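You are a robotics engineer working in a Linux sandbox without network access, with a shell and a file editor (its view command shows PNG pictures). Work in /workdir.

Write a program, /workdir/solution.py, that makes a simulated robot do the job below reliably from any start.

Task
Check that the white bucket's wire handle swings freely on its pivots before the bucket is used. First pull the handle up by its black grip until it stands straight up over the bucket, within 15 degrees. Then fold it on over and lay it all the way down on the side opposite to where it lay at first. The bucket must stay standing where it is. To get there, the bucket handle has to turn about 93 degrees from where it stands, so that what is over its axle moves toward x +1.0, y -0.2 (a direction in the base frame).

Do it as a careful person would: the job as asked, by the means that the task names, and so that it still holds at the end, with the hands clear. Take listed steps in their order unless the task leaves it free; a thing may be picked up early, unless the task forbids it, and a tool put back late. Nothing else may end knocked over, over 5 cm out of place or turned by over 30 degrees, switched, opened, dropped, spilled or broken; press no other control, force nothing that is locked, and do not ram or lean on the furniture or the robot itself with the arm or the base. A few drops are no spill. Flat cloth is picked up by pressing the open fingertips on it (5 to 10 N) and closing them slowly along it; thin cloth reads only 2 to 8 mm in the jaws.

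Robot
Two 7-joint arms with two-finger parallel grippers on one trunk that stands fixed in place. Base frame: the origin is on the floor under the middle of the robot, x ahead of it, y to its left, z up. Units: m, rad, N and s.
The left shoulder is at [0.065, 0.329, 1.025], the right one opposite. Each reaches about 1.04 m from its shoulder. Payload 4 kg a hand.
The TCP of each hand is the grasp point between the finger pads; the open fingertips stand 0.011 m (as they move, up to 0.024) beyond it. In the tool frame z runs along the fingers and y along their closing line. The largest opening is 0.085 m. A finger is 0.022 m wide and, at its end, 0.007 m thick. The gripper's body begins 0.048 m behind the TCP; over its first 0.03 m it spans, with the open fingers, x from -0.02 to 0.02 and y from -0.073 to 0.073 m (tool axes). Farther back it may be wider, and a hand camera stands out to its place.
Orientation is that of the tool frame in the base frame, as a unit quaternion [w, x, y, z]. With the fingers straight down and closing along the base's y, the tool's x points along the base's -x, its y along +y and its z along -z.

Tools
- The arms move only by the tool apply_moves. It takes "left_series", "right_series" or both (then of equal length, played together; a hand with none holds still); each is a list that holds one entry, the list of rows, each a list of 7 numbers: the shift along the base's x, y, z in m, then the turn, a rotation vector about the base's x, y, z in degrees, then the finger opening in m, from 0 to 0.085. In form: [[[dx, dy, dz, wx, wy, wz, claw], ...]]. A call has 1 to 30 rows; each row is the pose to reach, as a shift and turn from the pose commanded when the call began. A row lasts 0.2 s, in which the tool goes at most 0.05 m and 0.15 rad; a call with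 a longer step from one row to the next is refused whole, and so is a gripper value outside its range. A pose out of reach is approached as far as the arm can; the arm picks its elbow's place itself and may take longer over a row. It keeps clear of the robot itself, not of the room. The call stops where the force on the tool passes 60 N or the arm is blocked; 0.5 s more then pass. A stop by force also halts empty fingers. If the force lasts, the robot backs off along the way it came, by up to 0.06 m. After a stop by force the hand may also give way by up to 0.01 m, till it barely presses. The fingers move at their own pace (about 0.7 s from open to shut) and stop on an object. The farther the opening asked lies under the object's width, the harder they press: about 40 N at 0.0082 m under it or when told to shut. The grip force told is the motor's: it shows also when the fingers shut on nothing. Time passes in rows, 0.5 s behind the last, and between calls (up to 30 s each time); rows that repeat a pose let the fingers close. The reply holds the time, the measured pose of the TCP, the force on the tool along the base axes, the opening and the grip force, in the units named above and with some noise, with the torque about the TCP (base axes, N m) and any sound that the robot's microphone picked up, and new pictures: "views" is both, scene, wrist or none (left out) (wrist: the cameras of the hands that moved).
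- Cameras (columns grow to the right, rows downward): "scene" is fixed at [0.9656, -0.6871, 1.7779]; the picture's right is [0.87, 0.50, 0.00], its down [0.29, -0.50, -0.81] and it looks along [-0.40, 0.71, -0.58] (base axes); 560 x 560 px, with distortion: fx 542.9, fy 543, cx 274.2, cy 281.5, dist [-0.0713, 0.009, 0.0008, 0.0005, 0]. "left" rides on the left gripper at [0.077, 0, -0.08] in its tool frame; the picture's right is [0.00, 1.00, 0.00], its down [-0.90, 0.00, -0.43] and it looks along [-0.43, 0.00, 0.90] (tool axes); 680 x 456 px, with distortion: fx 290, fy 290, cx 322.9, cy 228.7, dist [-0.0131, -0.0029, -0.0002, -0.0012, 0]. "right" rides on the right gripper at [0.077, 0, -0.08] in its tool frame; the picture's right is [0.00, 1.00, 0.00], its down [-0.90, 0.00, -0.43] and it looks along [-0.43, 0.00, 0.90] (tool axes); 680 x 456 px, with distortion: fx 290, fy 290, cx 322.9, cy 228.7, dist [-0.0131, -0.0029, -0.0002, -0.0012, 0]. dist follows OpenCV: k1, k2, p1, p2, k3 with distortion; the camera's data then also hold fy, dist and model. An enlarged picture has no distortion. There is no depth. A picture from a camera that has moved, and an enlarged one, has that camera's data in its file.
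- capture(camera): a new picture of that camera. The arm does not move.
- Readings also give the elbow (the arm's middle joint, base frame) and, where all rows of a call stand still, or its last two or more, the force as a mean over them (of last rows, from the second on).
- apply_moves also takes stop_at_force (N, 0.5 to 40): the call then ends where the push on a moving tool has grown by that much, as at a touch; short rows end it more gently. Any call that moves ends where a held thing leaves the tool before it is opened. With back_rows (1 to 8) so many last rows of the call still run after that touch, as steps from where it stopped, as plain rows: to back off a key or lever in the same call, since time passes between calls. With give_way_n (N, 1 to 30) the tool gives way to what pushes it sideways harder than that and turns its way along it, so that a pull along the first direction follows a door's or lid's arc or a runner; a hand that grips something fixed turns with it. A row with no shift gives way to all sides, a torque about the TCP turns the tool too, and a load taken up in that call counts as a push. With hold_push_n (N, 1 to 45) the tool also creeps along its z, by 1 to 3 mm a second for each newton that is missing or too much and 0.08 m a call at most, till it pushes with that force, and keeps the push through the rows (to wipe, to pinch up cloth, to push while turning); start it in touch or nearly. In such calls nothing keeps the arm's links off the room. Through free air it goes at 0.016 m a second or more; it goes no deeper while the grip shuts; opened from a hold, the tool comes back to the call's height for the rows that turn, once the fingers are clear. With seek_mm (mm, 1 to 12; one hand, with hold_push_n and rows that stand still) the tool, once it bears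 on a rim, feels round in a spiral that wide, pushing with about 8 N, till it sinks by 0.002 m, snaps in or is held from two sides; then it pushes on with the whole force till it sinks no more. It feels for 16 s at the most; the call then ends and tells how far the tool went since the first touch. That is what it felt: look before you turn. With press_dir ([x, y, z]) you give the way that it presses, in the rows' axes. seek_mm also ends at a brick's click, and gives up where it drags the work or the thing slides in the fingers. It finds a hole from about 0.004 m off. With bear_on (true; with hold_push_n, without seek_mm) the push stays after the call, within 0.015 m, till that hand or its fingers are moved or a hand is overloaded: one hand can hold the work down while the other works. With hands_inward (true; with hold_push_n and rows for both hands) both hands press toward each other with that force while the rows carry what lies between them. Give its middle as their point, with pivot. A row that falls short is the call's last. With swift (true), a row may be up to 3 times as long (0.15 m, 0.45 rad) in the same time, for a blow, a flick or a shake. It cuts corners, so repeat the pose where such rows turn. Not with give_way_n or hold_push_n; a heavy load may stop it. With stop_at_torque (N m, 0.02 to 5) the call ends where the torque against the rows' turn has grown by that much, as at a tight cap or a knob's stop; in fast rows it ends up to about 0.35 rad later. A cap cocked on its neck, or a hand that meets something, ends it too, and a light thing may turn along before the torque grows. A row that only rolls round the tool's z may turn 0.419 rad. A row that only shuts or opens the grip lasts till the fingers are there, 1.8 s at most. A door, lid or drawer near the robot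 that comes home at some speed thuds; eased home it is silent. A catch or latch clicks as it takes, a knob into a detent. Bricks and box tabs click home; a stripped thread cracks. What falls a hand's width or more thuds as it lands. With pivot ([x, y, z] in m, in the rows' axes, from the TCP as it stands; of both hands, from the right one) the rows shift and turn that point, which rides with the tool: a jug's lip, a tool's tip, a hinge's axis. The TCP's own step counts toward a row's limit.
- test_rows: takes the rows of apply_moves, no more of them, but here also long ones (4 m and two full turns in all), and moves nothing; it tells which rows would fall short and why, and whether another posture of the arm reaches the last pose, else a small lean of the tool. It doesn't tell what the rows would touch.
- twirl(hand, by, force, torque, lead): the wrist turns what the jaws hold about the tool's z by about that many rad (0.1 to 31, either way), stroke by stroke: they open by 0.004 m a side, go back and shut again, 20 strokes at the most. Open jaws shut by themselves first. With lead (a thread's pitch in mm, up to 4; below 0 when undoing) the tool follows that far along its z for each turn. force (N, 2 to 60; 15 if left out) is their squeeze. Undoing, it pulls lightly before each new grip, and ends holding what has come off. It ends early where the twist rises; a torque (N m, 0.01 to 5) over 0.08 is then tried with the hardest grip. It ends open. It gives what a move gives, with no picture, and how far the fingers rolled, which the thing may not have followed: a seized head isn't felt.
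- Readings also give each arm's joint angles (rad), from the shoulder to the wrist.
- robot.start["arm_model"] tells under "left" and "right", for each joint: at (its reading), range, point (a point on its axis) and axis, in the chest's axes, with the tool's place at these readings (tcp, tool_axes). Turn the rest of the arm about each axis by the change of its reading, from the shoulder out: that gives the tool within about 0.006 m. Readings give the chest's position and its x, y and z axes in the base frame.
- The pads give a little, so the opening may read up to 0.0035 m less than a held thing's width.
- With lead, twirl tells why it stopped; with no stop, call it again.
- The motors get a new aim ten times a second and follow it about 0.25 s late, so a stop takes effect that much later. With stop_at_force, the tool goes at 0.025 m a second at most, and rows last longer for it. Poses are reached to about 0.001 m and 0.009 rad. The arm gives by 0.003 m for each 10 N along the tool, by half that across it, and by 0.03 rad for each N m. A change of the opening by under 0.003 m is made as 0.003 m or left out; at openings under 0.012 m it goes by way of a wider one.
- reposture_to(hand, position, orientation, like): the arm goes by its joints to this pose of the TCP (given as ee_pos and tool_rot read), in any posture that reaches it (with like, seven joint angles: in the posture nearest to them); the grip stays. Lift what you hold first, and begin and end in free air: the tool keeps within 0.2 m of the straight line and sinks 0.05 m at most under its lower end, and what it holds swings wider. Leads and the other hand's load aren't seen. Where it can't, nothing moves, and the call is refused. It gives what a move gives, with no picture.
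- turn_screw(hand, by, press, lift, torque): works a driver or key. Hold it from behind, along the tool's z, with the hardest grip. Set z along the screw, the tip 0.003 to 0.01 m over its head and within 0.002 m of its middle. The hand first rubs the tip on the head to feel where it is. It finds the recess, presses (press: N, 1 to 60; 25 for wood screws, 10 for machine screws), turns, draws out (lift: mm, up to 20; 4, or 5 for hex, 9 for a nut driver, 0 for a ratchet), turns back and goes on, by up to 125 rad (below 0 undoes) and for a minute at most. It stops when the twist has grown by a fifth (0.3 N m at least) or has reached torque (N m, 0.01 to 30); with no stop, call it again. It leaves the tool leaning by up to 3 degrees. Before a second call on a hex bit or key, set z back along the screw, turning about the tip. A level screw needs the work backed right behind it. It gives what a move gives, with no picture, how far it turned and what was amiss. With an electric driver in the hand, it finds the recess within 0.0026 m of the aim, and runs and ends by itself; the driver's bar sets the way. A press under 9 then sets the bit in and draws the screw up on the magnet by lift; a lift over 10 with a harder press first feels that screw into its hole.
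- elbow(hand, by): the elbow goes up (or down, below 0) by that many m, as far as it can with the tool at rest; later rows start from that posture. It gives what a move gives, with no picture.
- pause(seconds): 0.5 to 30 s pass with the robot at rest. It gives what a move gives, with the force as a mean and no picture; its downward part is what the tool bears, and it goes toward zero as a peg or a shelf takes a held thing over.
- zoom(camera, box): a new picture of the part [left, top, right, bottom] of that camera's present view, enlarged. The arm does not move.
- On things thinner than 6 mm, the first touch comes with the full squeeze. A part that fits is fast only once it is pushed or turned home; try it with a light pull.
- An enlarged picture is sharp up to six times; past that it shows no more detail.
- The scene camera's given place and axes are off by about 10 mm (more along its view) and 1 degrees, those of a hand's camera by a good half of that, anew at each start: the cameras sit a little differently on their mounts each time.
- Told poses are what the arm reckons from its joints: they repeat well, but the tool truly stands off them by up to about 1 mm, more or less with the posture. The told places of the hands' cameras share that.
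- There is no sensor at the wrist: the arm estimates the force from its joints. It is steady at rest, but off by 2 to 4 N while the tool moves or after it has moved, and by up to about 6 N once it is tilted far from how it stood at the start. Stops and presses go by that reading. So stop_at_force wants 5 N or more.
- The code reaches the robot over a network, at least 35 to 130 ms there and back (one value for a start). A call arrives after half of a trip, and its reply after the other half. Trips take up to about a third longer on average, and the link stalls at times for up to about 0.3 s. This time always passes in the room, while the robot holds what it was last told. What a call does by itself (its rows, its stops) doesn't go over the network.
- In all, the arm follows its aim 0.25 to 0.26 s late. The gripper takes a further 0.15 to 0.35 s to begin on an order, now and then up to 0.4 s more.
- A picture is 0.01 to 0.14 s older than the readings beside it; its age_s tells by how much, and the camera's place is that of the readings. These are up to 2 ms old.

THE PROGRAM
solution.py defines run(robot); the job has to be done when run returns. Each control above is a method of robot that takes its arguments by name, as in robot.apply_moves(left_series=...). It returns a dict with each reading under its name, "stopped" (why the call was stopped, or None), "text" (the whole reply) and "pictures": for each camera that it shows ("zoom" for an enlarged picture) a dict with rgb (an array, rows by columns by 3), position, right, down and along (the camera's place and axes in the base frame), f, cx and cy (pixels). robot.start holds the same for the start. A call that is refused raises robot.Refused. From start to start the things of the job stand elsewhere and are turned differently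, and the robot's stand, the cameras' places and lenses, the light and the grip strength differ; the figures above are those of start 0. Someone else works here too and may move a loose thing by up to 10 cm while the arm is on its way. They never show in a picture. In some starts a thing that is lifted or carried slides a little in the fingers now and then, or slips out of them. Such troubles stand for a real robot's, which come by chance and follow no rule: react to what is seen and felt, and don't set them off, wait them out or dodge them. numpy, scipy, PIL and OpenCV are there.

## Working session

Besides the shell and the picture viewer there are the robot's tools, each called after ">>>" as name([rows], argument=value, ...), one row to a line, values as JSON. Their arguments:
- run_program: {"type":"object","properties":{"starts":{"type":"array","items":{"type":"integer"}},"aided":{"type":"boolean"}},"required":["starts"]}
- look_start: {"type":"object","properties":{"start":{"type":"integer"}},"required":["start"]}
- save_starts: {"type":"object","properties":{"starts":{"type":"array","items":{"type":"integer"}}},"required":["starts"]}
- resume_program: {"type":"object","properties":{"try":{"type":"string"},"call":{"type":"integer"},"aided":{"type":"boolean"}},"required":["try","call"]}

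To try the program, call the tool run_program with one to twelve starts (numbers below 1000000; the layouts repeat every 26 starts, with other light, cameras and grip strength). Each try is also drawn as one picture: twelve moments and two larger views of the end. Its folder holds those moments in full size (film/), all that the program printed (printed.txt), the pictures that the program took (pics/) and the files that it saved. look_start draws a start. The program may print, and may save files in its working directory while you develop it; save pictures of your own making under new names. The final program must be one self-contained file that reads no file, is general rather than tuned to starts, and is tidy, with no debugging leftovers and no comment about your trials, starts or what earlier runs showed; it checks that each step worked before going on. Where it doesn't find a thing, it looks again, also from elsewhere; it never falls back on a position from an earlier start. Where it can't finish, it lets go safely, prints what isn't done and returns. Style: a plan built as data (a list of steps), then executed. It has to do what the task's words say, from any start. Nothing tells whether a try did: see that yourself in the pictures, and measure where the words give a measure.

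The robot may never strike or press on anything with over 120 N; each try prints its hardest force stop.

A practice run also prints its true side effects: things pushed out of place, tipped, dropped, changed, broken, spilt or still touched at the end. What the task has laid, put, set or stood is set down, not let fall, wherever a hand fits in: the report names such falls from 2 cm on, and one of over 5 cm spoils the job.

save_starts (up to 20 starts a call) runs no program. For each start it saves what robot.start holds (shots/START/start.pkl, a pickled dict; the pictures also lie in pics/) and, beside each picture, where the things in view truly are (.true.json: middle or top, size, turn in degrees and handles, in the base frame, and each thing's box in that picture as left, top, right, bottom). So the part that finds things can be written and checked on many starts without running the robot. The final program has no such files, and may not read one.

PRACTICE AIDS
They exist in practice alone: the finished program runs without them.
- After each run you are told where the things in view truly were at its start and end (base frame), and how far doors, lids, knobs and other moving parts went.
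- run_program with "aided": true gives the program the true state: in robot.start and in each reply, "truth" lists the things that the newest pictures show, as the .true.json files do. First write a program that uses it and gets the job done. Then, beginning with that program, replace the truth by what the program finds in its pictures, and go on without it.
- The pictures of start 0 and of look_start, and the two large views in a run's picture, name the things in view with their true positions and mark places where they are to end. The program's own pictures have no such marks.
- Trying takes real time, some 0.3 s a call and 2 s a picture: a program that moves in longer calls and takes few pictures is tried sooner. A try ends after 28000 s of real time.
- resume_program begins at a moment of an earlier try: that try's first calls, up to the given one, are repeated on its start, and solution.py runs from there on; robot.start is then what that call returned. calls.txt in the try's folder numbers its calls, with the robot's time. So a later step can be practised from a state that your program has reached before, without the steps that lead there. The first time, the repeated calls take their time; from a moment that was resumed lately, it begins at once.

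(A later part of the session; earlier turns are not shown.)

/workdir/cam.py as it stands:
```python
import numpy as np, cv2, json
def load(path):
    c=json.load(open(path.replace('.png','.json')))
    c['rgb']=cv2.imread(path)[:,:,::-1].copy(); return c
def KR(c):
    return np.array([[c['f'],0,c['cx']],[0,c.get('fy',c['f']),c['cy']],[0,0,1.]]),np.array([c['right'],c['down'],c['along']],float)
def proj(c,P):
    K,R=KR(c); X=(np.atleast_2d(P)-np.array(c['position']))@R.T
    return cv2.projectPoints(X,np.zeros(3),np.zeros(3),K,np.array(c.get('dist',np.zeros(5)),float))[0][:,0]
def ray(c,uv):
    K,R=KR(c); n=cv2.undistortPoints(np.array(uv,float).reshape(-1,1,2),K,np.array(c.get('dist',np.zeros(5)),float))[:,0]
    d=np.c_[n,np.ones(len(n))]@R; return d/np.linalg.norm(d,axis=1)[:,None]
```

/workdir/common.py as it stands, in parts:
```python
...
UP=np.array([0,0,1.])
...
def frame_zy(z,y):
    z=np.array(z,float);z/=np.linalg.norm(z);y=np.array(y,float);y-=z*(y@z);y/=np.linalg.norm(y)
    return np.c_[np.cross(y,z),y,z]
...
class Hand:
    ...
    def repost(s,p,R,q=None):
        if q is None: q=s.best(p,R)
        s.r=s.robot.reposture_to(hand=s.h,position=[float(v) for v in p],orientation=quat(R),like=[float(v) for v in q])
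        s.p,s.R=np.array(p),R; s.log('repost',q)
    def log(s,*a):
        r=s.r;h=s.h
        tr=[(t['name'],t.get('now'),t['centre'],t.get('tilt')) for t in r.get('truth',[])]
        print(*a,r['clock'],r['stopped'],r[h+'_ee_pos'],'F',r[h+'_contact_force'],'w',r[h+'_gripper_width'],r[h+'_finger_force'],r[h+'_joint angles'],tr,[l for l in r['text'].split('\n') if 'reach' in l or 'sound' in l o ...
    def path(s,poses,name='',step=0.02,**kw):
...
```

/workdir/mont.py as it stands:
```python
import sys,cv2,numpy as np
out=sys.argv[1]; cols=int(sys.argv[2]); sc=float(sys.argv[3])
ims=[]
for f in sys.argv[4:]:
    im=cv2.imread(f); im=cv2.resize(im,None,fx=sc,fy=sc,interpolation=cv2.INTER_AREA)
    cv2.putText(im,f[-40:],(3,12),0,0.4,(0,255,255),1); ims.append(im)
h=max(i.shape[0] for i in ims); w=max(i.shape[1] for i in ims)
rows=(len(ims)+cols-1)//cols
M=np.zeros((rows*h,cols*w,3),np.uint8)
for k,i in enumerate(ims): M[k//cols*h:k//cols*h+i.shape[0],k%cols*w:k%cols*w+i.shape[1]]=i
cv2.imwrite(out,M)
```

View /tmp/m1.png

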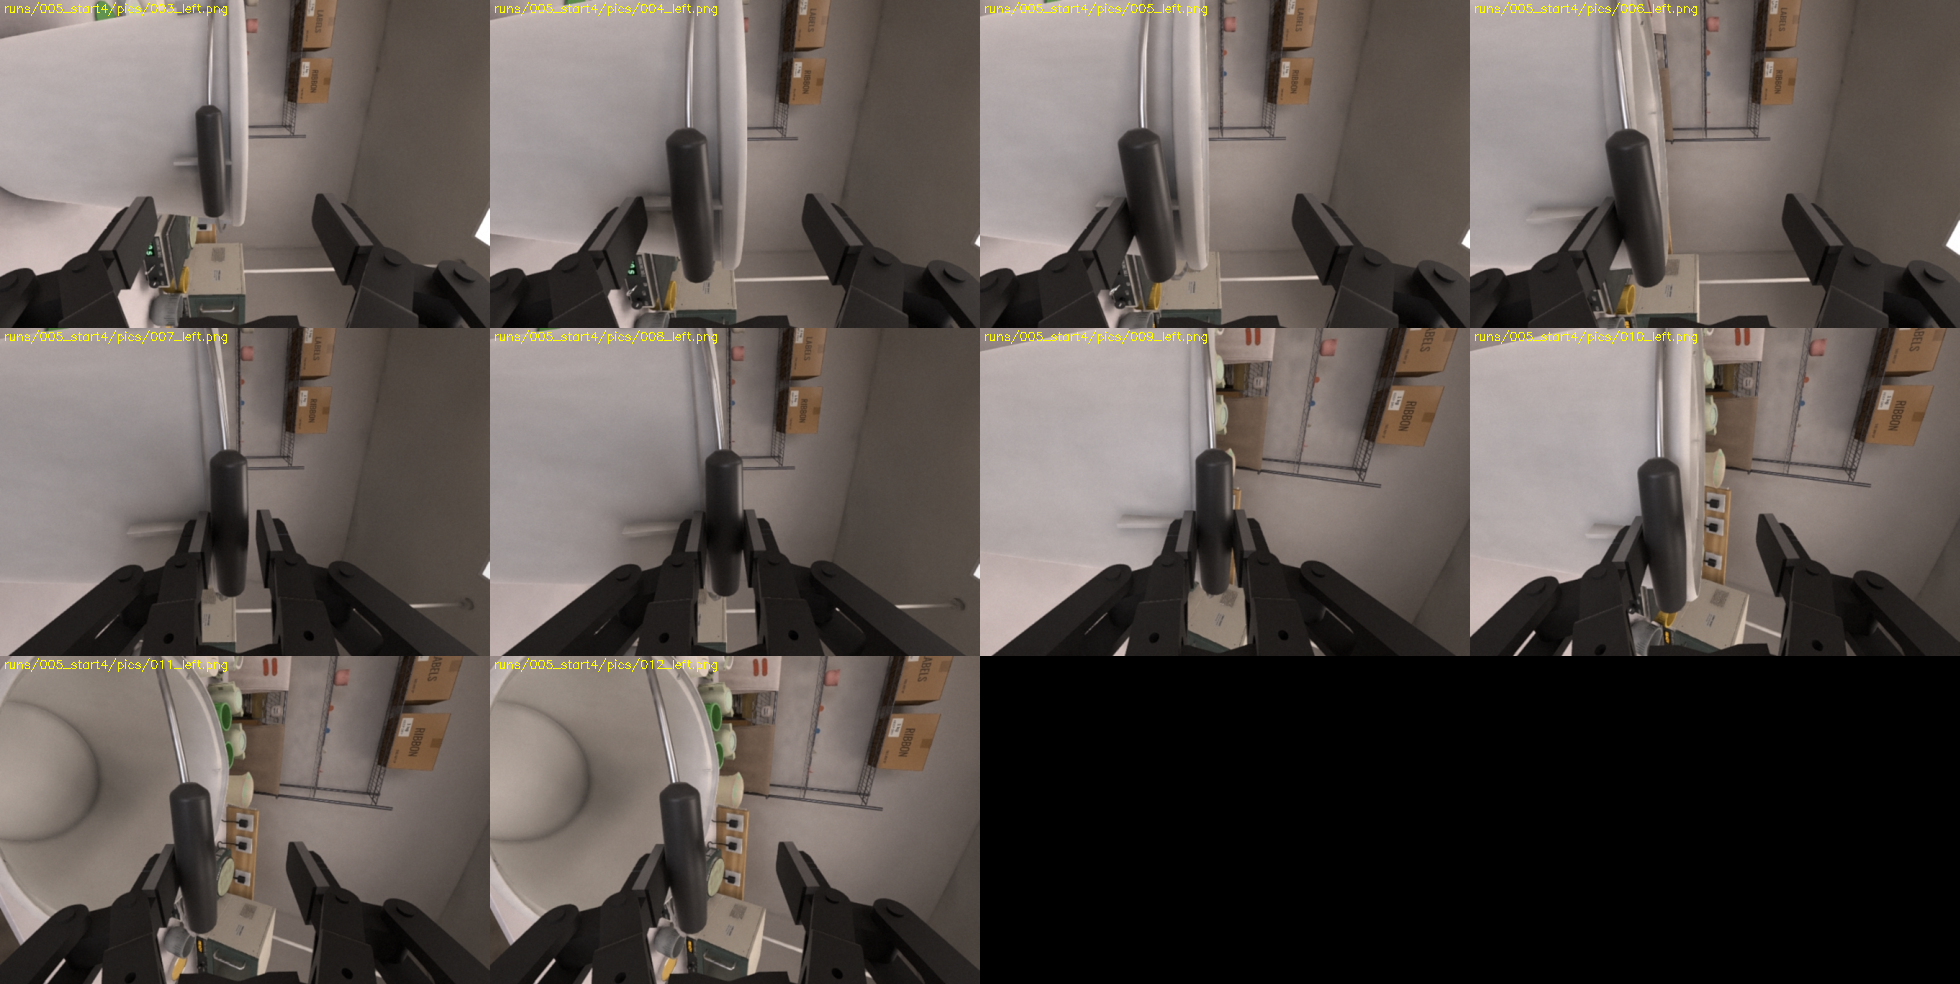

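View /tmp/m2.png

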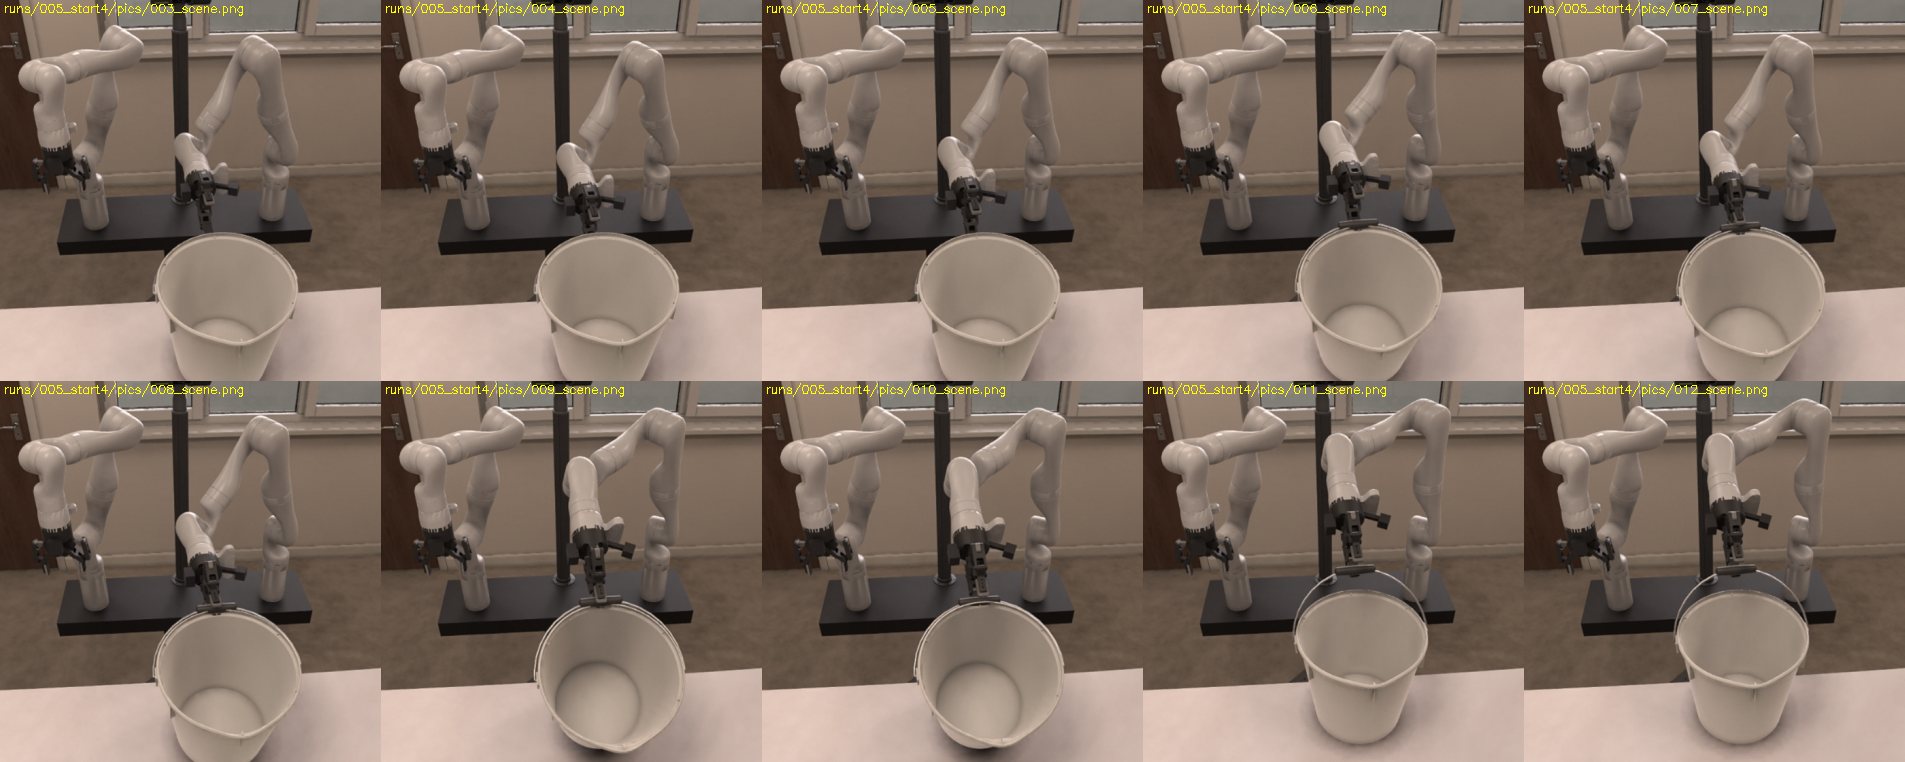

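```bash
cd /workdir && cat > exp.py <<'E'
def run(robot):
    np.set_printoptions(precision=3,suppress=True)
    h=[x for x in robot.start['truth'] if x['name']=='bucket handle'][0]
    c=np.array(h['pivot']); g=np.array(h['handles'][0]); u=g-c;u[2]=0;u/=np.linalg.norm(u); a=np.cross(u,UP)
    G=lambda al: c+0.146*(u*np.cos(np.radians(al))+UP*np.sin(np.radians(al)))
    turn=lambda al: Rot.from_rotvec(a*np.radians(al)).as_matrix()
    H=Hand(robot,'left'); R=frame_zy(-u,UP)
    if R[1,0]<0: R=frame_zy(-u,-UP)
    R=turn(15)@R; z=R[:,2]; n=turn(15)@UP
    tip=lambda w: 0.011+0.013*np.sqrt(max(0,1-(w/0.085)**2))
    def P(al,w,L,gap=0): return G(al)+z*(L-tip(w))+n*(w/2-0.0105-gap)
    H.repost(G(-3)+u*0.12+UP*0.05,R)
    H.path([(P(-3,0.085,-0.05,0.01),R,0.085)],'pre',views='both')
    H.path([(P(-3,0.085,0.006,0.01),R,0.085)],'in',views='both')
    H.path([(P(-3,0.085,0.006),R,0.085)],'touch',step=0.005,views='both')
    H.path([(P(al,0.085,0.006),R,0.085) for al in range(-2,11,1)],'scoop',step=0.005,views='both')
    H.path([(P(al,0.085,0.006),R,0.085) for al in range(11,31,2)],'scoop',step=0.005,views='both')
    H.path([(P(30,0.085,0.006,0.015),R,0.085)],'lower',step=0.005,views='both')
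    H.path([(P(al,0.085,0.006),R,0.085) for al in range(25,61,2)],'scoop',step=0.02,views='both')
    H.path([(P(60,0.085,0.006,0.015),R,0.085)],'lower',step=0.005,views='both')
    H.path([(H.p,R,0.085)]*10,'wait',views='both')
E
cat kin.py common.py exp.py > solution.py
```

```text
(no output)
```

>>> run_program(starts=[4], aided=true)

```text
start 4: the program ran to its end; ended at 31 s after 10 calls; force stops 0; side effects: pail/bail is still touched; picture: runs/006_start4/film.png
truly, at the start (base frame, m): bucket handle middle [0.621, 0.036, 1.138], turned to 93.0 degrees (shut 93.0, open -93.0); bucket middle [0.753, 0.044, 1.032], turned -87.0 degrees
truly, at the end (base frame, m): bucket handle middle [0.67, 0.039, 1.249], turned to 38.6 degrees (shut 93.0, open -93.0); bucket middle [0.753, 0.044, 1.032], turned -87.0 degrees
truly, parts that move: bucket handle turns from 93 (shut) to -93 (open) degrees: 93 at the start, 32 to 93 on the way, 38.6 at the end; finishing drawer slides from 0 (shut) to 360 (open) mm: 0 at the start, 0 to 0 on the way, 0 at the end
repost [ 0.632  0.26  -0.676  1.933 -1.545 -1.337 -0.524] 9.9 None [0.4876, 0.0275, 1.1873] F [1.8, 0.9, -0.5] w 0.0852 0.1 [0.625, 0.26, -0.684, 1.93, -1.546, -1.337, -0.524] [('bucket handle', 93.0, [0.621, 0.036, 1.138], None), ('bucket', None, [0.753, 0.044, 1.032], 0)] []
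pre 11.3 None [0.5542, 0.0315, 1.1738] F [-0.5, 0.7, -1.0] w 0.0852 0.1 [0.538, 0.333, -0.616, 1.88, -1.436, -1.215, -0.524] [('bucket handle', 93.0, [0.621, 0.036, 1.138], None), ('bucket', None, [0.753, 0.044, 1.032], 0)] []
in 12.5 None [0.6087, 0.0353, 1.1589] F [0.7, 1.1, 0.2] w 0.0852 0.1 [0.48, 0.41, -0.564, 1.819, -1.347, -1.131, -0.532] [('bucket handle', 93.0, [0.621, 0.036, 1.138], None), ('bucket', None, [0.753, 0.044, 1.032], 0), ('finishing drawer', 0.0, [0.803, -0.09, 0.775], None)] []
touch 13.7 None [0.6108, 0.0353, 1.1702] F [0.9, 1.9, -1.3] w 0.0852 0.1 [0.475, 0.396, -0.565, 1.798, -1.365, -1.117, -0.497] [('bucket handle', 93.0, [0.621, 0.036, 1.138], None), ('bucket', None, [0.753, 0.044, 1.032], 0)] []
scoop 16.9 None [0.6128, 0.0357, 1.2028] F [0.0, 0.7, -1.7] w 0.0852 0.1 [0.461, 0.356, -0.572, 1.733, -1.431, -1.091, -0.386] [('bucket handle', 80.8, [0.622, 0.036, 1.166], None), ('bucket', None, [0.753, 0.044, 1.032], 0)] []
scoop 21.4 None [0.6294, 0.0367, 1.248] F [-0.1, 0.8, -1.8] w 0.0852 0.0 [0.433, 0.332, -0.572, 1.606, -1.515, -1.051, -0.216] [('bucket handle', 61.7, [0.637, 0.037, 1.208], None), ('bucket', None, [0.753, 0.044, 1.032], 0)] []
lower 22.8 None [0.6265, 0.0363, 1.2352] F [0.6, 1.0, 0.6] w 0.0852 0.0 [0.44, 0.339, -0.569, 1.641, -1.491, -1.056, -0.264] [('bucket handle', 67.1, [0.631, 0.037, 1.197], None), ('bucket', None, [0.753, 0.044, 1.032], 0)] []
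scoop 27.0 None [0.6817, 0.0397, 1.3018] F [0.6, 0.7, -1.1] w 0.0852 0.0 [0.387, 0.382, -0.565, 1.36, -1.611, -0.995, 0.033] [('bucket handle', 32.0, [0.683, 0.04, 1.258], None), ('bucket', None, [0.753, 0.044, 1.032], 0)] []
lower 28.2 None [0.6796, 0.0397, 1.2889] F [1.6, 1.6, -0.5] w 0.0852 0.1 [0.391, 0.382, -0.557, 1.4, -1.585, -0.99, -0.016] [('bucket handle', 38.7, [0.67, 0.039, 1.249], None), ('bucket', None, [0.753, 0.044, 1.032], 0)] []
wait 30.8 None [0.6798, 0.0398, 1.289] F [1.6, 1.4, -0.7] w 0.0852 0.0 [0.391, 0.382, -0.557, 1.398, -1.585, -0.99, -0.016] [('bucket handle', 38.6, [0.67, 0.039, 1.249], None), ('bucket', None, [0.753, 0.044, 1.032], 0)] []
```

```bash
cd /workdir && cat > exp.py <<'E'
def run(robot):
    np.set_printoptions(precision=3,suppress=True)
    h=[x for x in robot.start['truth'] if x['name']=='bucket handle'][0]
    c=np.array(h['pivot']); g=np.array(h['handles'][0]); u=g-c;u[2]=0;u/=np.linalg.norm(u); a=np.cross(u,UP)
    G=lambda al: c+0.146*(u*np.cos(np.radians(al))+UP*np.sin(np.radians(al)))
    turn=lambda al: Rot.from_rotvec(a*np.radians(al)).as_matrix()
    H=Hand(robot,'left'); R0=frame_zy(-u,UP)
    if R0[1,0]<0: R0=frame_zy(-u,-UP)
    tip=lambda w: 0.011+0.013*np.sqrt(max(0,1-(w/0.085)**2))
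    def P(al,th,w,L,gap=None):
        R=turn(th)@R0; n=turn(th)@UP
        return G(al)+R[:,2]*(L-tip(w))+n*(0 if gap is None else w/2-0.0105-gap),R,w
    H.repost(G(-3)+u*0.12+UP*0.05,turn(15)@R0)
    H.path([P(-3,0,0.028,-0.05)]*3,'pre',views='both')
    H.path([P(-3,0,0.028,0.004)],'in',views='both')
    H.path([P(-3,0,0.019,0.004)]*4,'close',views='both')
    H.path([P(al,0,0.019,0.004) for al in range(-2,23,2)],'lift',views='both')
    H.path([P(al,(al-22)*0.5,0.019,0.004) for al in range(24,71,2)],'lift',views='both')
    for al0,al in ((70,72),(72,77),(77,81),(81,85),(85,90)):
        H.path([P(x,(x-22)*0.5,0.019,0.004) for x in np.linspace(al0,al,3)],'lift',views='both')
        H.path([P(al,(al-22)*0.5,0.04,0.004)]*12,'open',views='both')
        H.path([P(al,(al-22)*0.5,0.019,0.004)]*5,'close',views='both')
    H.path([P(90,34,0.05,0.004)]*4+[P(90,34,0.05,-0.05)],'out',views='both')
    H.path([P(90,34,0.05,-0.05)]*20,'wait',views='both')
    H.path([P(90,0,0.0,-0.05)]*3+[P(90,0,0.0,0.04)]*1,'push',step=0.005,views='both')
    H.path([P(90,0,0.0,0.04)]*10,'wait',views='both')
E
cat kin.py common.py exp.py > solution.py
```

```text
(no output)
```

>>> run_program(starts=[4], aided=true)

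```text
start 4: the program ran to its end; ended at 73 s after 25 calls; force stops 0; side effects: none; picture: runs/007_start4/film.png
truly, at the start (base frame, m): bucket handle middle [0.621, 0.036, 1.138], turned to 93.0 degrees (shut 93.0, open -93.0); bucket middle [0.753, 0.044, 1.032], turned -87.0 degrees
truly, at the end (base frame, m): bucket handle middle [0.877, 0.049, 1.138], turned to -93.0 degrees (shut 93.0, open -93.0); bucket middle [0.744, 0.042, 1.032], turned -87.0 degrees
truly, parts that move: bucket handle turns from 93 (shut) to -93 (open) degrees: 93 at the start, -93 to 93 on the way, -93 at the end; finishing drawer slides from 0 (shut) to 360 (open) mm: 0 at the start, 0 to 0 on the way, 0 at the end
.032], 0)] []
close 41.7 None [0.713, 0.0416, 1.2983] F [0.7, 0.2, -0.3] w 0.0204 2.9 [0.36, 0.506, -0.63, 0.974, -1.957, -1.133, 0.497] [('bucket handle', 4.5, [0.727, 0.041, 1.277], None), ('bucket', None, [0.737, 0.042, 1.032], 0)] []
lift 43.7 None [0.7239, 0.0419, 1.2997] F [-0.5, -0.2, -3.1] w 0.0204 3.0 [0.363, 0.548, -0.644, 0.867, -1.993, -1.178, 0.581] [('bucket handle', 0.0, [0.737, 0.042, 1.278], None), ('bucket', None, [0.737, 0.042, 1.033], 0)] []
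open 47.4 None [0.7244, 0.0423, 1.2997] F [0.3, -0.9, -0.9] w 0.0404 0.0 [0.363, 0.55, -0.646, 0.866, -1.993, -1.178, 0.581] [('bucket handle', -2.6, [0.738, 0.042, 1.278], None), ('bucket', None, [0.732, 0.041, 1.032], 0)] []
close 49.0 None [0.7231, 0.0424, 1.301] F [-0.4, 0.4, 1.1] w 0.0204 2.3 [0.363, 0.548, -0.646, 0.866, -1.993, -1.18, 0.583] [('bucket handle', -2.6, [0.738, 0.042, 1.278], None), ('bucket', None, [0.732, 0.041, 1.032], 0)] []
lift 51.0 None [0.7371, 0.0433, 1.3011] F [0.6, 0.8, -1.6] w 0.0204 2.9 [0.384, 0.609, -0.656, 0.719, -2.019, -1.248, 0.688] [('bucket handle', -6.2, [0.751, 0.042, 1.277], None), ('bucket', None, [0.737, 0.042, 1.033], 0)] []
open 54.8 None [0.7381, 0.0437, 1.301] F [1.0, 1.3, -0.6] w 0.0404 0.2 [0.384, 0.611, -0.656, 0.716, -2.019, -1.248, 0.689] [('bucket handle', -93.0, [0.877, 0.049, 1.138], None), ('bucket', None, [0.744, 0.042, 1.032], 0)] []
close 56.4 None [0.7367, 0.0423, 1.3014] F [1.1, 0.1, 0.2] w 0.0192 0.0 [0.386, 0.609, -0.656, 0.717, -2.019, -1.25, 0.688] [('bucket handle', -93.0, [0.877, 0.049, 1.138], None), ('bucket', None, [0.744, 0.042, 1.032], 0)] []
out 58.6 None [0.6938, 0.04, 1.3302] F [0.3, 0.6, -0.1] w 0.0504 0.0 [0.41, 0.534, -0.67, 0.749, -2.028, -1.318, 0.677] [('bucket handle', -93.0, [0.877, 0.049, 1.138], None), ('bucket', None, [0.744, 0.042, 1.032], 0)] []
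wait 63.2 None [0.6939, 0.0403, 1.3306] F [0.4, 0.5, -0.2] w 0.0504 0.2 [0.41, 0.534, -0.668, 0.747, -2.028, -1.318, 0.677] [('bucket handle', -93.0, [0.877, 0.049, 1.138], None), ('bucket', None, [0.744, 0.042, 1.032], 0)] []
push 69.8 None [0.7692, 0.0449, 1.2911] F [1.8, 1.4, 0.1] w 0.0 19.9 [0.415, 0.545, -0.387, 1.379, -1.114, -0.918, -0.398] [('bucket handle', -93.0, [0.877, 0.049, 1.138], None), ('bucket', None, [0.744, 0.042, 1.032], 0)] []
wait 72.5 None [0.7692, 0.0449, 1.2911] F [2.0, 1.8, 0.1] w 0.0 20.3 [0.415, 0.545, -0.387, 1.381, -1.112, -0.918, -0.4] [('bucket handle', -93.0, [0.877, 0.049, 1.138], None), ('bucket', None, [0.744, 0.042, 1.032], 0)] []
```

```bash
cd /workdir && cat > short.sh <<'E'
sed -E "s/\[[-0-9., ]{45,}\] \[\(/[(/; s/'bucket handle', //; s/\('bucket', None, //; s/, \('finishing[^)]*\)//; s/None//g" $1/printed.txt
E
sh short.sh runs/007_start4 | head -16; python3 mont.py /tmp/m1.png 4 0.72 $(ls runs/007_start4/pics/*left.png | tail -n +2 | head -8)
```

```text
repost [ 0.632  0.26  -0.676  1.933 -1.545 -1.337 -0.524] 9.8  [0.4877, 0.0277, 1.188] F [2.4, 0.6, -1.0] w 0.0852 0.1 [(93.0, [0.621, 0.036, 1.138], ), [0.753, 0.044, 1.032], 0)] []
pre 11.7  [0.5344, 0.0301, 1.1372] F [0.4, 1.0, -0.8] w 0.028 0.0 [(93.0, [0.621, 0.036, 1.138], ), [0.753, 0.044, 1.032], 0)] []
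in 13.0  [0.5882, 0.0339, 1.1375] F [1.1, 0.9, 0.5] w 0.028 0.1 [(93.0, [0.621, 0.036, 1.138], ), [0.753, 0.044, 1.032], 0)] []
close 14.8  [0.5881, 0.0338, 1.1387] F [1.5, 2.2, 2.0] w 0.0208 3.3 [(93.0, [0.621, 0.036, 1.138], ), [0.753, 0.044, 1.032], 0)] []
lift 18.0  [0.598, 0.0343, 1.1998] F [0.8, 2.1, -2.1] w 0.0208 3.7 [(68.4, [0.631, 0.036, 1.194], ), [0.754, 0.044, 1.032], 0)] []
lift 23.5  [0.6849, 0.0399, 1.2905] F [-0.2, 0.6, 1.2] w 0.0204 3.3 [(21.2, [0.709, 0.041, 1.269], ), [0.757, 0.044, 1.032], 0)] []
lift 24.7  [0.6901, 0.0402, 1.2925] F [-0.6, 0.0, -0.6] w 0.0204 3.5 [(19.1, [0.713, 0.041, 1.271], ), [0.757, 0.044, 1.032], 0)] []
open 27.7  [0.6912, 0.0401, 1.2916] F [1.4, 0.4, -1.1] w 0.0404 0.1 [(24.8, [0.701, 0.04, 1.266], ), [0.757, 0.044, 1.032], 0)] []
close 29.3  [0.6903, 0.0405, 1.2912] F [1.4, 1.2, 0.4] w 0.0204 4.0 [(18.2, [0.709, 0.041, 1.271], ), [0.75, 0.043, 1.032], 0)] []
lift 30.6  [0.7028, 0.041, 1.2961] F [0.8, -0.1, -1.3] w 0.0204 4.3 [(12.4, [0.72, 0.041, 1.275], ), [0.749, 0.043, 1.032], 0)] []
open 33.5  [0.7035, 0.041, 1.2959] F [0.3, 1.3, -0.7] w 0.0404 0.7 [(18.1, [0.708, 0.041, 1.271], ), [0.749, 0.043, 1.032], 0)] []
close 35.3  [0.7031, 0.0412, 1.2952] F [1.5, 1.1, 0.1] w 0.0204 3.2 [(11.3, [0.717, 0.041, 1.275], ), [0.743, 0.043, 1.032], 0)] []
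lift 36.5  [0.7132, 0.0419, 1.2986] F [-0.9, 0.8, -2.1] w 0.0204 2.7 [(4.6, [0.727, 0.042, 1.277], ), [0.738, 0.042, 1.033], 0)] []
open 39.6  [0.7141, 0.0415, 1.2984] F [0.2, 0.4, -0.2] w 0.0404 0.1 [(4.5, [0.727, 0.041, 1.277], ), [0.737, 0.042, 1.032], 0)] []
close 41.7  [0.713, 0.0416, 1.2983] F [0.7, 0.2, -0.3] w 0.0204 2.9 [(4.5, [0.727, 0.041, 1.277], ), [0.737, 0.042, 1.032], 0)] []
lift 43.7  [0.7239, 0.0419, 1.2997] F [-0.5, -0.2, -3.1] w 0.0204 3.0 [(0.0, [0.737, 0.042, 1.278], ), [0.737, 0.042, 1.033], 0)] []
```

View /tmp/m1.png

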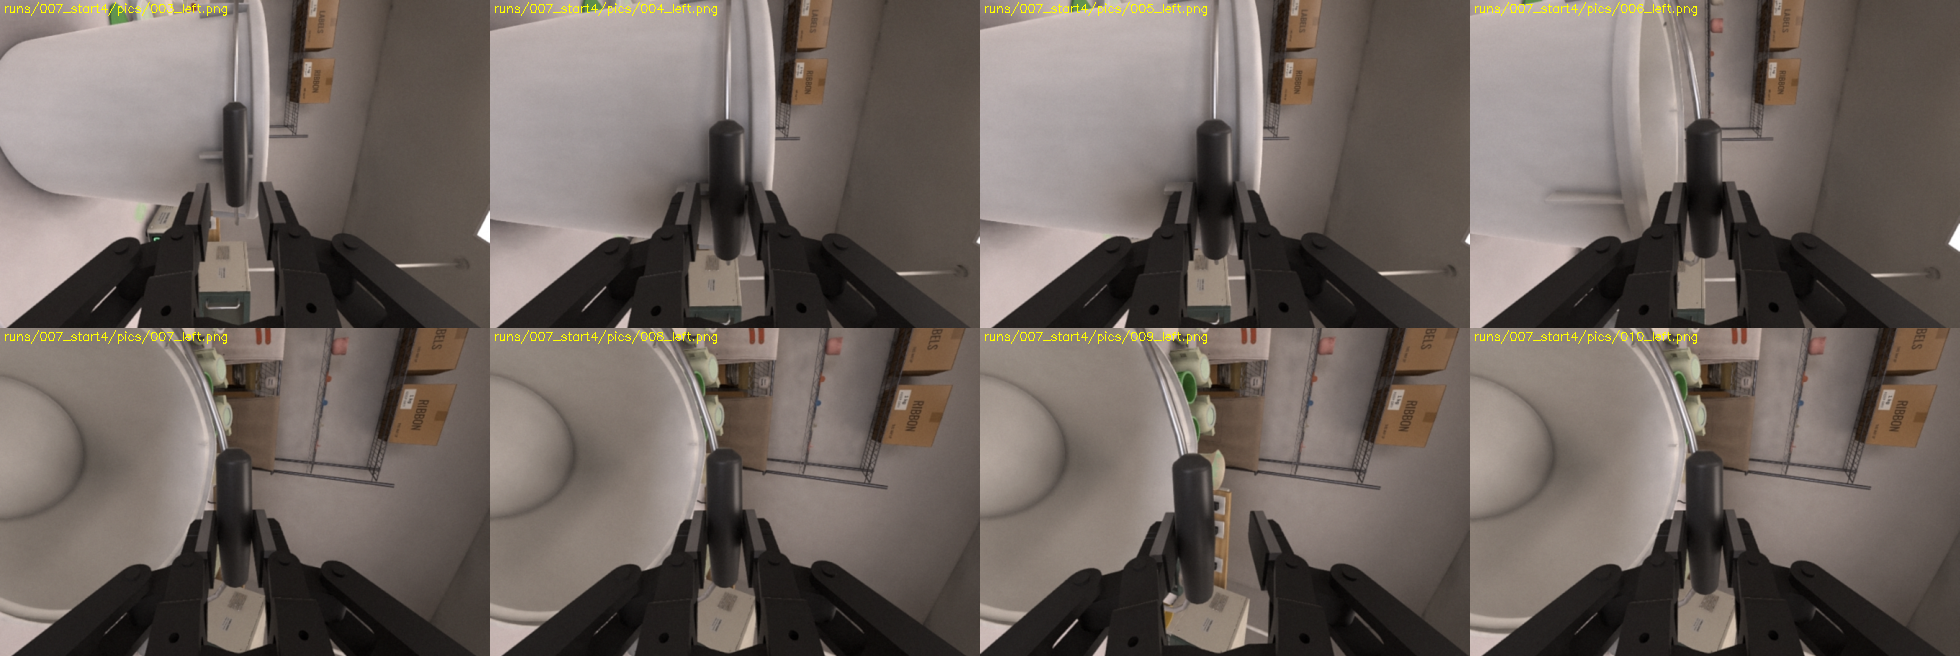

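```bash
cd /workdir && cat > exp.py <<'E'
def run(robot):
    np.set_printoptions(precision=3,suppress=True)
    h=[x for x in robot.start['truth'] if x['name']=='bucket handle'][0]
    c=np.array(h['pivot']); g=np.array(h['handles'][0]); u=g-c;u[2]=0;u/=np.linalg.norm(u); a=np.cross(u,UP)
    G=lambda al: c+0.146*(u*np.cos(np.radians(al))+UP*np.sin(np.radians(al)))
    turn=lambda al: Rot.from_rotvec(a*np.radians(al)).as_matrix()
    H=Hand(robot,'left'); R0=frame_zy(-u,UP); B=Hand(robot,'right')
    if R0[1,0]<0: R0=frame_zy(-u,-UP)
    tip=lambda w: 0.011+0.013*np.sqrt(max(0,1-(w/0.085)**2))
    def P(al,th,w,L,gap=None):
        R=turn(th)@R0; n=turn(th)@UP
        return G(al)+R[:,2]*(L-tip(w))+n*(0 if gap is None else w/2-0.0105-gap),R,w
    H.repost(G(-3)+u*0.12+UP*0.05,turn(15)@R0)
    H.path([P(-3,0,0.028,-0.05)]*3,'pre',views='both')
    H.path([P(-3,0,0.028,0.004)],'in')
    H.path([P(-3,0,0.019,0.004)]*4,'close')
    H.path([P(al,0,0.019,0.004) for al in range(-2,21,2)],'lift',views='both')
    H.path([P(20,0,0.026,0.004)]*4+[P(20,0,0.026,0.014)]*2+[P(20,0,0.019,0.014)]*4,'deeper',views='both')
    th=lambda al: np.interp(al,[20,90,180],[0,28,28])
    for a0,a1 in ((20,60),(60,90),(90,105),(105,120),(120,135),(135,150),(150,160)):
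        H.path([P(al,th(al),0.019,0.014) for al in np.arange(a0,a1+.1,2.5)[1:]],'lift %d'%a1,views='both')
    for sg in (50,):
        sg=np.radians(sg); rad=-u*np.cos(sg)-a*np.sin(sg)
        if rad[1]>0: rad=-u*np.cos(sg)+a*np.sin(sg)
        z=np.array([0.75,0.66,-0.35]); R=frame_zy(z,UP)
        if R[1,0]>0: R=frame_zy(z,-UP)
        p=c+rad*0.146+UP*0.05-R[:,2]*0.1
        B.repost(p,R)
        B.path([(p,R,0.085)],'look',views='both')
        B.path([(p+R[:,2]*0.04,R,0.085)],'look',views='both')
        R=frame_zy([0.75,0.4,-0.7],[0.5,-0.9,0]); 
        if R[2,0]<0: R=frame_zy([0.75,0.4,-0.7],[-0.5,0.9,0])
        B.path([(p+UP*0.03,R,0.085)],'look',views='both')
        B.path([(c+rad*0.146+UP*0.1,R,0.085)],'look',views='both')
E
cat kin.py common.py exp.py > solution.py
```

```text
(no output)
```

>>> run_program(starts=[4], aided=true)

```text
start 4: the program ran to its end; ended at 52 s after 18 calls; force stops 0; side effects: pail/bail is still touched; picture: runs/008_start4/film.png
truly, at the start (base frame, m): bucket handle middle [0.621, 0.036, 1.138], turned to 93.0 degrees (shut 93.0, open -93.0); bucket middle [0.753, 0.044, 1.032], turned -87.0 degrees
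truly, at the end (base frame, m): bucket handle middle [0.873, 0.05, 1.193], turned to -69.0 degrees (shut 93.0, open -93.0); bucket middle [0.749, 0.043, 1.032], turned -87.0 degrees; flat disc casting middle [1.002, 0.091, 0.912], turned -90.0 degrees; large flat lid mould middle [1.002, 0.091, 0.907], turned -90.0 degrees; flat pot lid middle [0.968, 0.205, 0.903], turned -90.0 degrees; large finned lid mould middle [1.093, -0.017, 0.92], turned -98.0 degrees; knobbed disc casting middle [1.056, 0.232, 0.922], turned -65.0 degrees; small finned lid mould middle [1.056, 0.232, 0.917], turned -65.0 degrees; knobbed pot lid middle [1.12, 0.104, 0.916], turned -70.0 degrees; large fluted pot middle [1.183, 0.035, 0.948], turned -90.0 degrees; small flat lid mould middle [0.973, 0.32, 0.905], turned -90.0 degrees; vibrating plate middle [0.97, -0.36, 0.989], slid to 0.0 (shut -0.002, open 0.005); small fluted pot middle [1.187, 0.157, 0.943], turned -90.0 degrees; large candle middle [1.121, 0.296, 0.937], turned -75.0 degrees; vibrating table middle [0.97, -0.36, 0.935], turned -90.0 degrees
truly, parts that move: bucket handle turns from 93 (shut) to -93 (open) degrees: 93 at the start, -69 to 93 on the way, -69 at the end; finishing drawer slides from 0 (shut) to 360 (open) mm: 0 at the start, 0 to 0 on the way, 0 at the end; vibrator switch turns from 0 (shut) to 50 (open) degrees: -0 at the start, -0 to -0 on the way, -0 at the end; vibrating plate slides from -2 (shut) to 5 (open) mm: 0 at the start, 0 to 0 on the way, 0 at the end
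, 0), ('flat disc casting', None, [1.002, 0.091, 0.912], 0), ('large flat lid mould', None, [1.002, 0.091, 0.907], 0), ('flat pot lid', None, [0.968, 0.205, 0.903], 0), ('large finned lid mould', None, [1.093, -0.017, 0.92], 0), ('knobbed disc casting', None, [1.056, 0.232, 0.922], 0), ('small finned lid mould', None, [1.056, 0.232, 0.917], 0), ('knobbed pot lid', None, [1.12, 0.104, 0.916], 0), ('large fluted pot', None, [1.183, 0.035, 0.948], 0), ('small flat lid mould', None, [0.973, 0.32, 0.905], 0), ('small fluted pot', None, [1.187, 0.157, 0.943], 0), ('large candle', None, [1.121, 0.296, 0.937], 0)] []
look 49.9 None [0.7829, -0.1246, 1.2583] F [-0.4, -1.0, -0.6] w 0.0852 0.0 [-0.003, 0.562, -0.424, 0.815, 0.056, 0.93, 0.232] [('bucket handle', -69.0, [0.873, 0.05, 1.193], None), ('bucket', None, [0.749, 0.043, 1.032], 0), ('flat disc casting', None, [1.002, 0.091, 0.912], 0), ('large flat lid mould', None, [1.002, 0.091, 0.907], 0), ('flat pot lid', None, [0.968, 0.205, 0.903], 0), ('large finned lid mould', None, [1.093, -0.017, 0.92], 0), ('knobbed disc casting', None, [1.056, 0.232, 0.922], 0), ('small finned lid mould', None, [1.056, 0.232, 0.917], 0), ('knobbed pot lid', None, [1.12, 0.104, 0.916], 0), ('large fluted pot', None, [1.183, 0.035, 0.948], 0), ('vibrating plate', 0.0, [0.97, -0.36, 0.989], None), ('small fluted pot', None, [1.187, 0.157, 0.943], 0), ('vibrator switch', -0.0, [0.875, -0.37, 0.929], None), ('large candle', None, [1.121, 0.296, 0.937], 0), ('vibrating table', None, [0.97, -0.36, 0.935], 0)] []
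look 51.6 None [0.8533, -0.0625, 1.2457] F [-0.1, -0.5, -0.1] w 0.0852 0.1 [0.232, 0.908, -0.333, 0.159, 0.138, 1.213, 0.195] [('bucket handle', -69.0, [0.873, 0.05, 1.193], None), ('bucket', None, [0.749, 0.043, 1.032], 0), ('flat disc casting', None, [1.002, 0.091, 0.912], 0), ('large flat lid mould', None, [1.002, 0.091, 0.907], 0), ('flat pot lid', None, [0.968, 0.205, 0.903], 0), ('large finned lid mould', None, [1.093, -0.017, 0.92], 0), ('knobbed disc casting', None, [1.056, 0.232, 0.922], 0), ('small finned lid mould', None, [1.056, 0.232, 0.917], 0), ('knobbed pot lid', None, [1.12, 0.104, 0.916], 0), ('large fluted pot', None, [1.183, 0.035, 0.948], 0), ('small flat lid mould', None, [0.973, 0.32, 0.905], 0), ('vibrating plate', 0.0, [0.97, -0.36, 0.989], None), ('small fluted pot', None, [1.187, 0.157, 0.943], 0), ('large candle', None, [1.121, 0.296, 0.937], 0), ('vibrating table', None, [0.97, -0.36, 0.935], 0)] []
```

```bash
cd /workdir && sed -i "s/for t in r.get('truth',\[\])\]/for t in r.get('truth',[]) if t['name'].startswith('bucket')]/" common.py && sh short.sh runs/008_start4 | cut -c1-150; ls runs/008_start4/pics | grep png | tr '\n' ' '; python3 mont.py /tmp/m1.png 4 0.6 $(ls runs/008_start4/pics/*left.png | tail -n +4 | head -8) $(ls runs/008_start4/pics/*right.png | tail -n 4)
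```

```text
repost [ 0.632  0.26  -0.676  1.933 -1.545 -1.337 -0.524] 9.8  [0.4877, 0.0277, 1.188] F [2.4, 0.6, -1.0] w 0.0852 0.1 [(93.0, [0.621, 0.036, 1.138], 
pre 11.7  [0.5344, 0.0301, 1.1372] F [0.4, 1.0, -0.8] w 0.028 0.0 [(93.0, [0.621, 0.036, 1.138], ), [0.753, 0.044, 1.032], 0)] []
in 13.0  [0.5882, 0.0339, 1.1375] F [1.1, 0.9, 0.5] w 0.028 0.1 [(93.0, [0.621, 0.036, 1.138], ), [0.753, 0.044, 1.032], 0)] []
close 14.8  [0.588, 0.0339, 1.1388] F [1.5, 2.2, 1.8] w 0.0208 3.8 [(93.0, [0.621, 0.036, 1.138], ), [0.753, 0.044, 1.032], 0)] []
lift 17.8  [0.5961, 0.0342, 1.1957] F [0.2, 0.7, -1.3] w 0.0208 3.7 [(70.2, [0.629, 0.036, 1.19], ), [0.753, 0.044, 1.032], 0)] []
deeper 21.4  [0.6069, 0.0355, 1.1946] F [1.0, 2.1, 0.5] w 0.0204 3.9 [(70.6, [0.628, 0.036, 1.189], ), [0.754, 0.044, 1.032], 0)] []
lift 60 25.2  [0.6705, 0.0389, 1.2743] F [-0.2, 0.6, -1.4] w 0.0204 3.2 [(30.6, [0.687, 0.039, 1.259], ), [0.754, 0.043, 1.032], 0)] []
lift 90 28.2  [0.7442, 0.0438, 1.2954] F [0.1, 1.5, 0.2] w 0.0204 3.4 [(1.2, [0.752, 0.043, 1.278], ), [0.754, 0.043, 1.032], 0)] []
lift 105 30.0  [0.7822, 0.0459, 1.2911] F [0.1, 0.8, 1.6] w 0.0204 3.8 [(-12.9, [0.785, 0.045, 1.275], ), [0.756, 0.043, 1.032], 0), ('large flat lid 
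lift 120 31.9  [0.8172, 0.0482, 1.2779] F [3.2, 0.2, 3.6] w 0.02 4.1 [(-26.8, [0.815, 0.046, 1.264], ), [0.756, 0.043, 1.032], 0), ('large flat lid mo
lift 135 33.7  [0.8476, 0.0502, 1.2527] F [1.6, 1.3, 1.7] w 0.0204 2.6 [(-43.6, [0.841, 0.048, 1.241], ), [0.75, 0.043, 1.032], 0), ('large flat lid m
lift 150 36.2  [0.8702, 0.0513, 1.2233] F [-0.7, 1.6, -1.7] w 0.0204 3.2 [(-58.7, [0.862, 0.049, 1.214], ), [0.748, 0.042, 1.032], 0), ('large flat li
lift 160 37.7  [0.8813, 0.0521, 1.2001] F [0.7, 0.3, -0.1] w 0.0204 3.0 [(-69.0, [0.872, 0.05, 1.193], ), [0.748, 0.043, 1.032], 0), ('large flat lid 
repost [-0.379  0.586 -0.726  1.282 -0.717  0.425 -0.372] 45.0  [0.7832, -0.1244, 1.2283] F [1.2, -0.9, -0.6] w 0.0852 0.1 [(-69.0, [0.873, 0.05, 1.19
look 45.8  [0.7825, -0.1243, 1.2281] F [-0.5, 0.6, -1.1] w 0.0852 0.1 [(-69.0, [0.872, 0.05, 1.193], ), [0.749, 0.043, 1.032], 0), ('flat disc casting
look 47.1  [0.8113, -0.0999, 1.2144] F [1.3, -1.0, 0.1] w 0.0852 0.1 [(-69.0, [0.872, 0.05, 1.193], ), [0.749, 0.043, 1.032], 0), ('flat disc casting'
look 49.9  [0.7829, -0.1246, 1.2583] F [-0.4, -1.0, -0.6] w 0.0852 0.0 [(-69.0, [0.873, 0.05, 1.193], ), [0.749, 0.043, 1.032], 0), ('flat disc castin
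look 51.6  [0.8533, -0.0625, 1.2457] F [-0.1, -0.5, -0.1] w 0.0852 0.1 [(-69.0, [0.873, 0.05, 1.193], ), [0.749, 0.043, 1.032], 0), ('flat disc castin
000_left.png 000_right.png 000_scene.png 003_left.png 003_scene.png 006_left.png 006_scene.png 007_left.png 007_scene.png 008_left.png 008_scene.png 009_left.png 009_scene.png 010_left.png 010_scene.png 011_left.png 011_scene.png 012_left.png 012_scene.png 013_left.png 013_scene.png 014_left.png 014_scene.png 017_right.png 017_scene.png 018_right.png 018_scene.png 019_right.png 019_scene.png 020_right.png 020_scene.png 
```

View /tmp/m1.png

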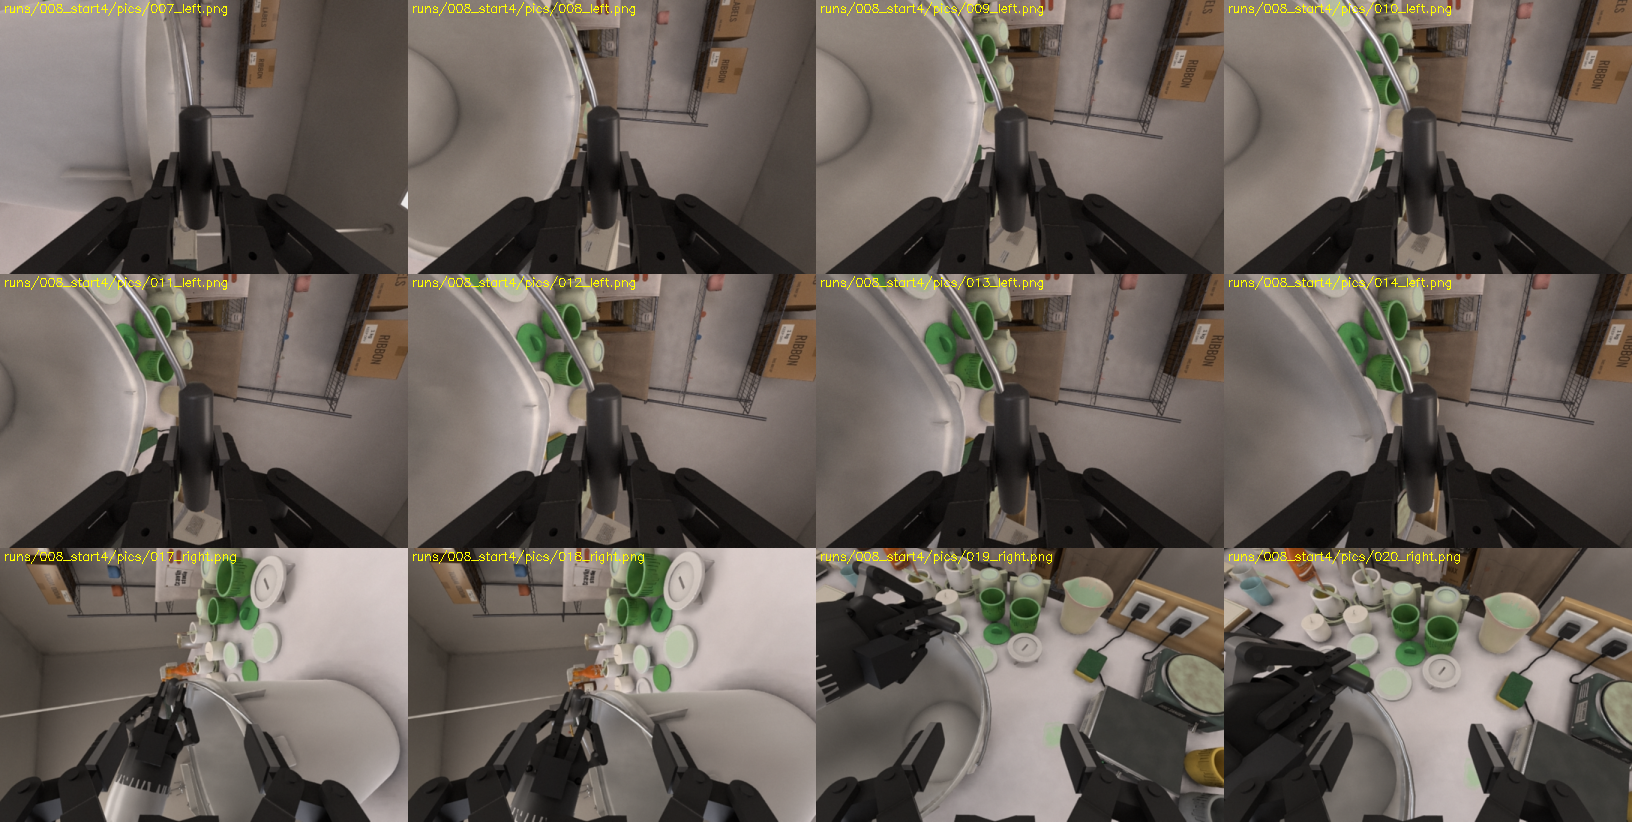

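```bash
cd /workdir && python3 - <<'E'
from cam import *
c0=np.array([0.7485,0.043,1.145]); ang=np.radians(183.4); u=np.array([np.cos(ang),np.sin(ang),0]); a=np.array([-u[1],u[0],0]); UP=np.array([0,0,1.])
al=np.radians(159); r=u*np.cos(al)+UP*np.sin(al)
outs=[]
for n,box in (('018',(200,200,480,400)),('019',(120,60,400,456)),('020',(100,150,380,456))):
    c=load(f'runs/008_start4/pics/{n}_right.png'); S=3
    im=cv2.resize(c['rgb'][box[1]:box[3],box[0]:box[2],::-1],None,fx=S,fy=S,interpolation=cv2.INTER_CUBIC)
    im=np.clip(255*(im/255.)**0.7,0,255).astype(np.uint8)
    def dots(P,col):
        for p in proj(c,P): cv2.circle(im,(int((p[0]-box[0]+.5)*S),int((p[1]-box[1]+.5)*S)),2,col,-1)
    t=np.radians(np.arange(0,360,5))
    dots(np.c_[c0[0]+.138*np.cos(t),c0[1]+.138*np.sin(t),1.159+0*t],(0,0,255))
    dots(np.array([c0+0.146*(r*np.cos(k)+a*np.sin(k)) for k in np.radians(np.arange(-90,91,10))]),(0,255,0))
    outs.append(im)
M=np.zeros((1520,1680,3),np.uint8); M[:600,:840]=outs[0]; M[600:600+918,:840]=outs[2]; M[:1188,840:]=outs[1]
cv2.imwrite('/tmp/m1.png',M)
E
```

```text
(no output)
```

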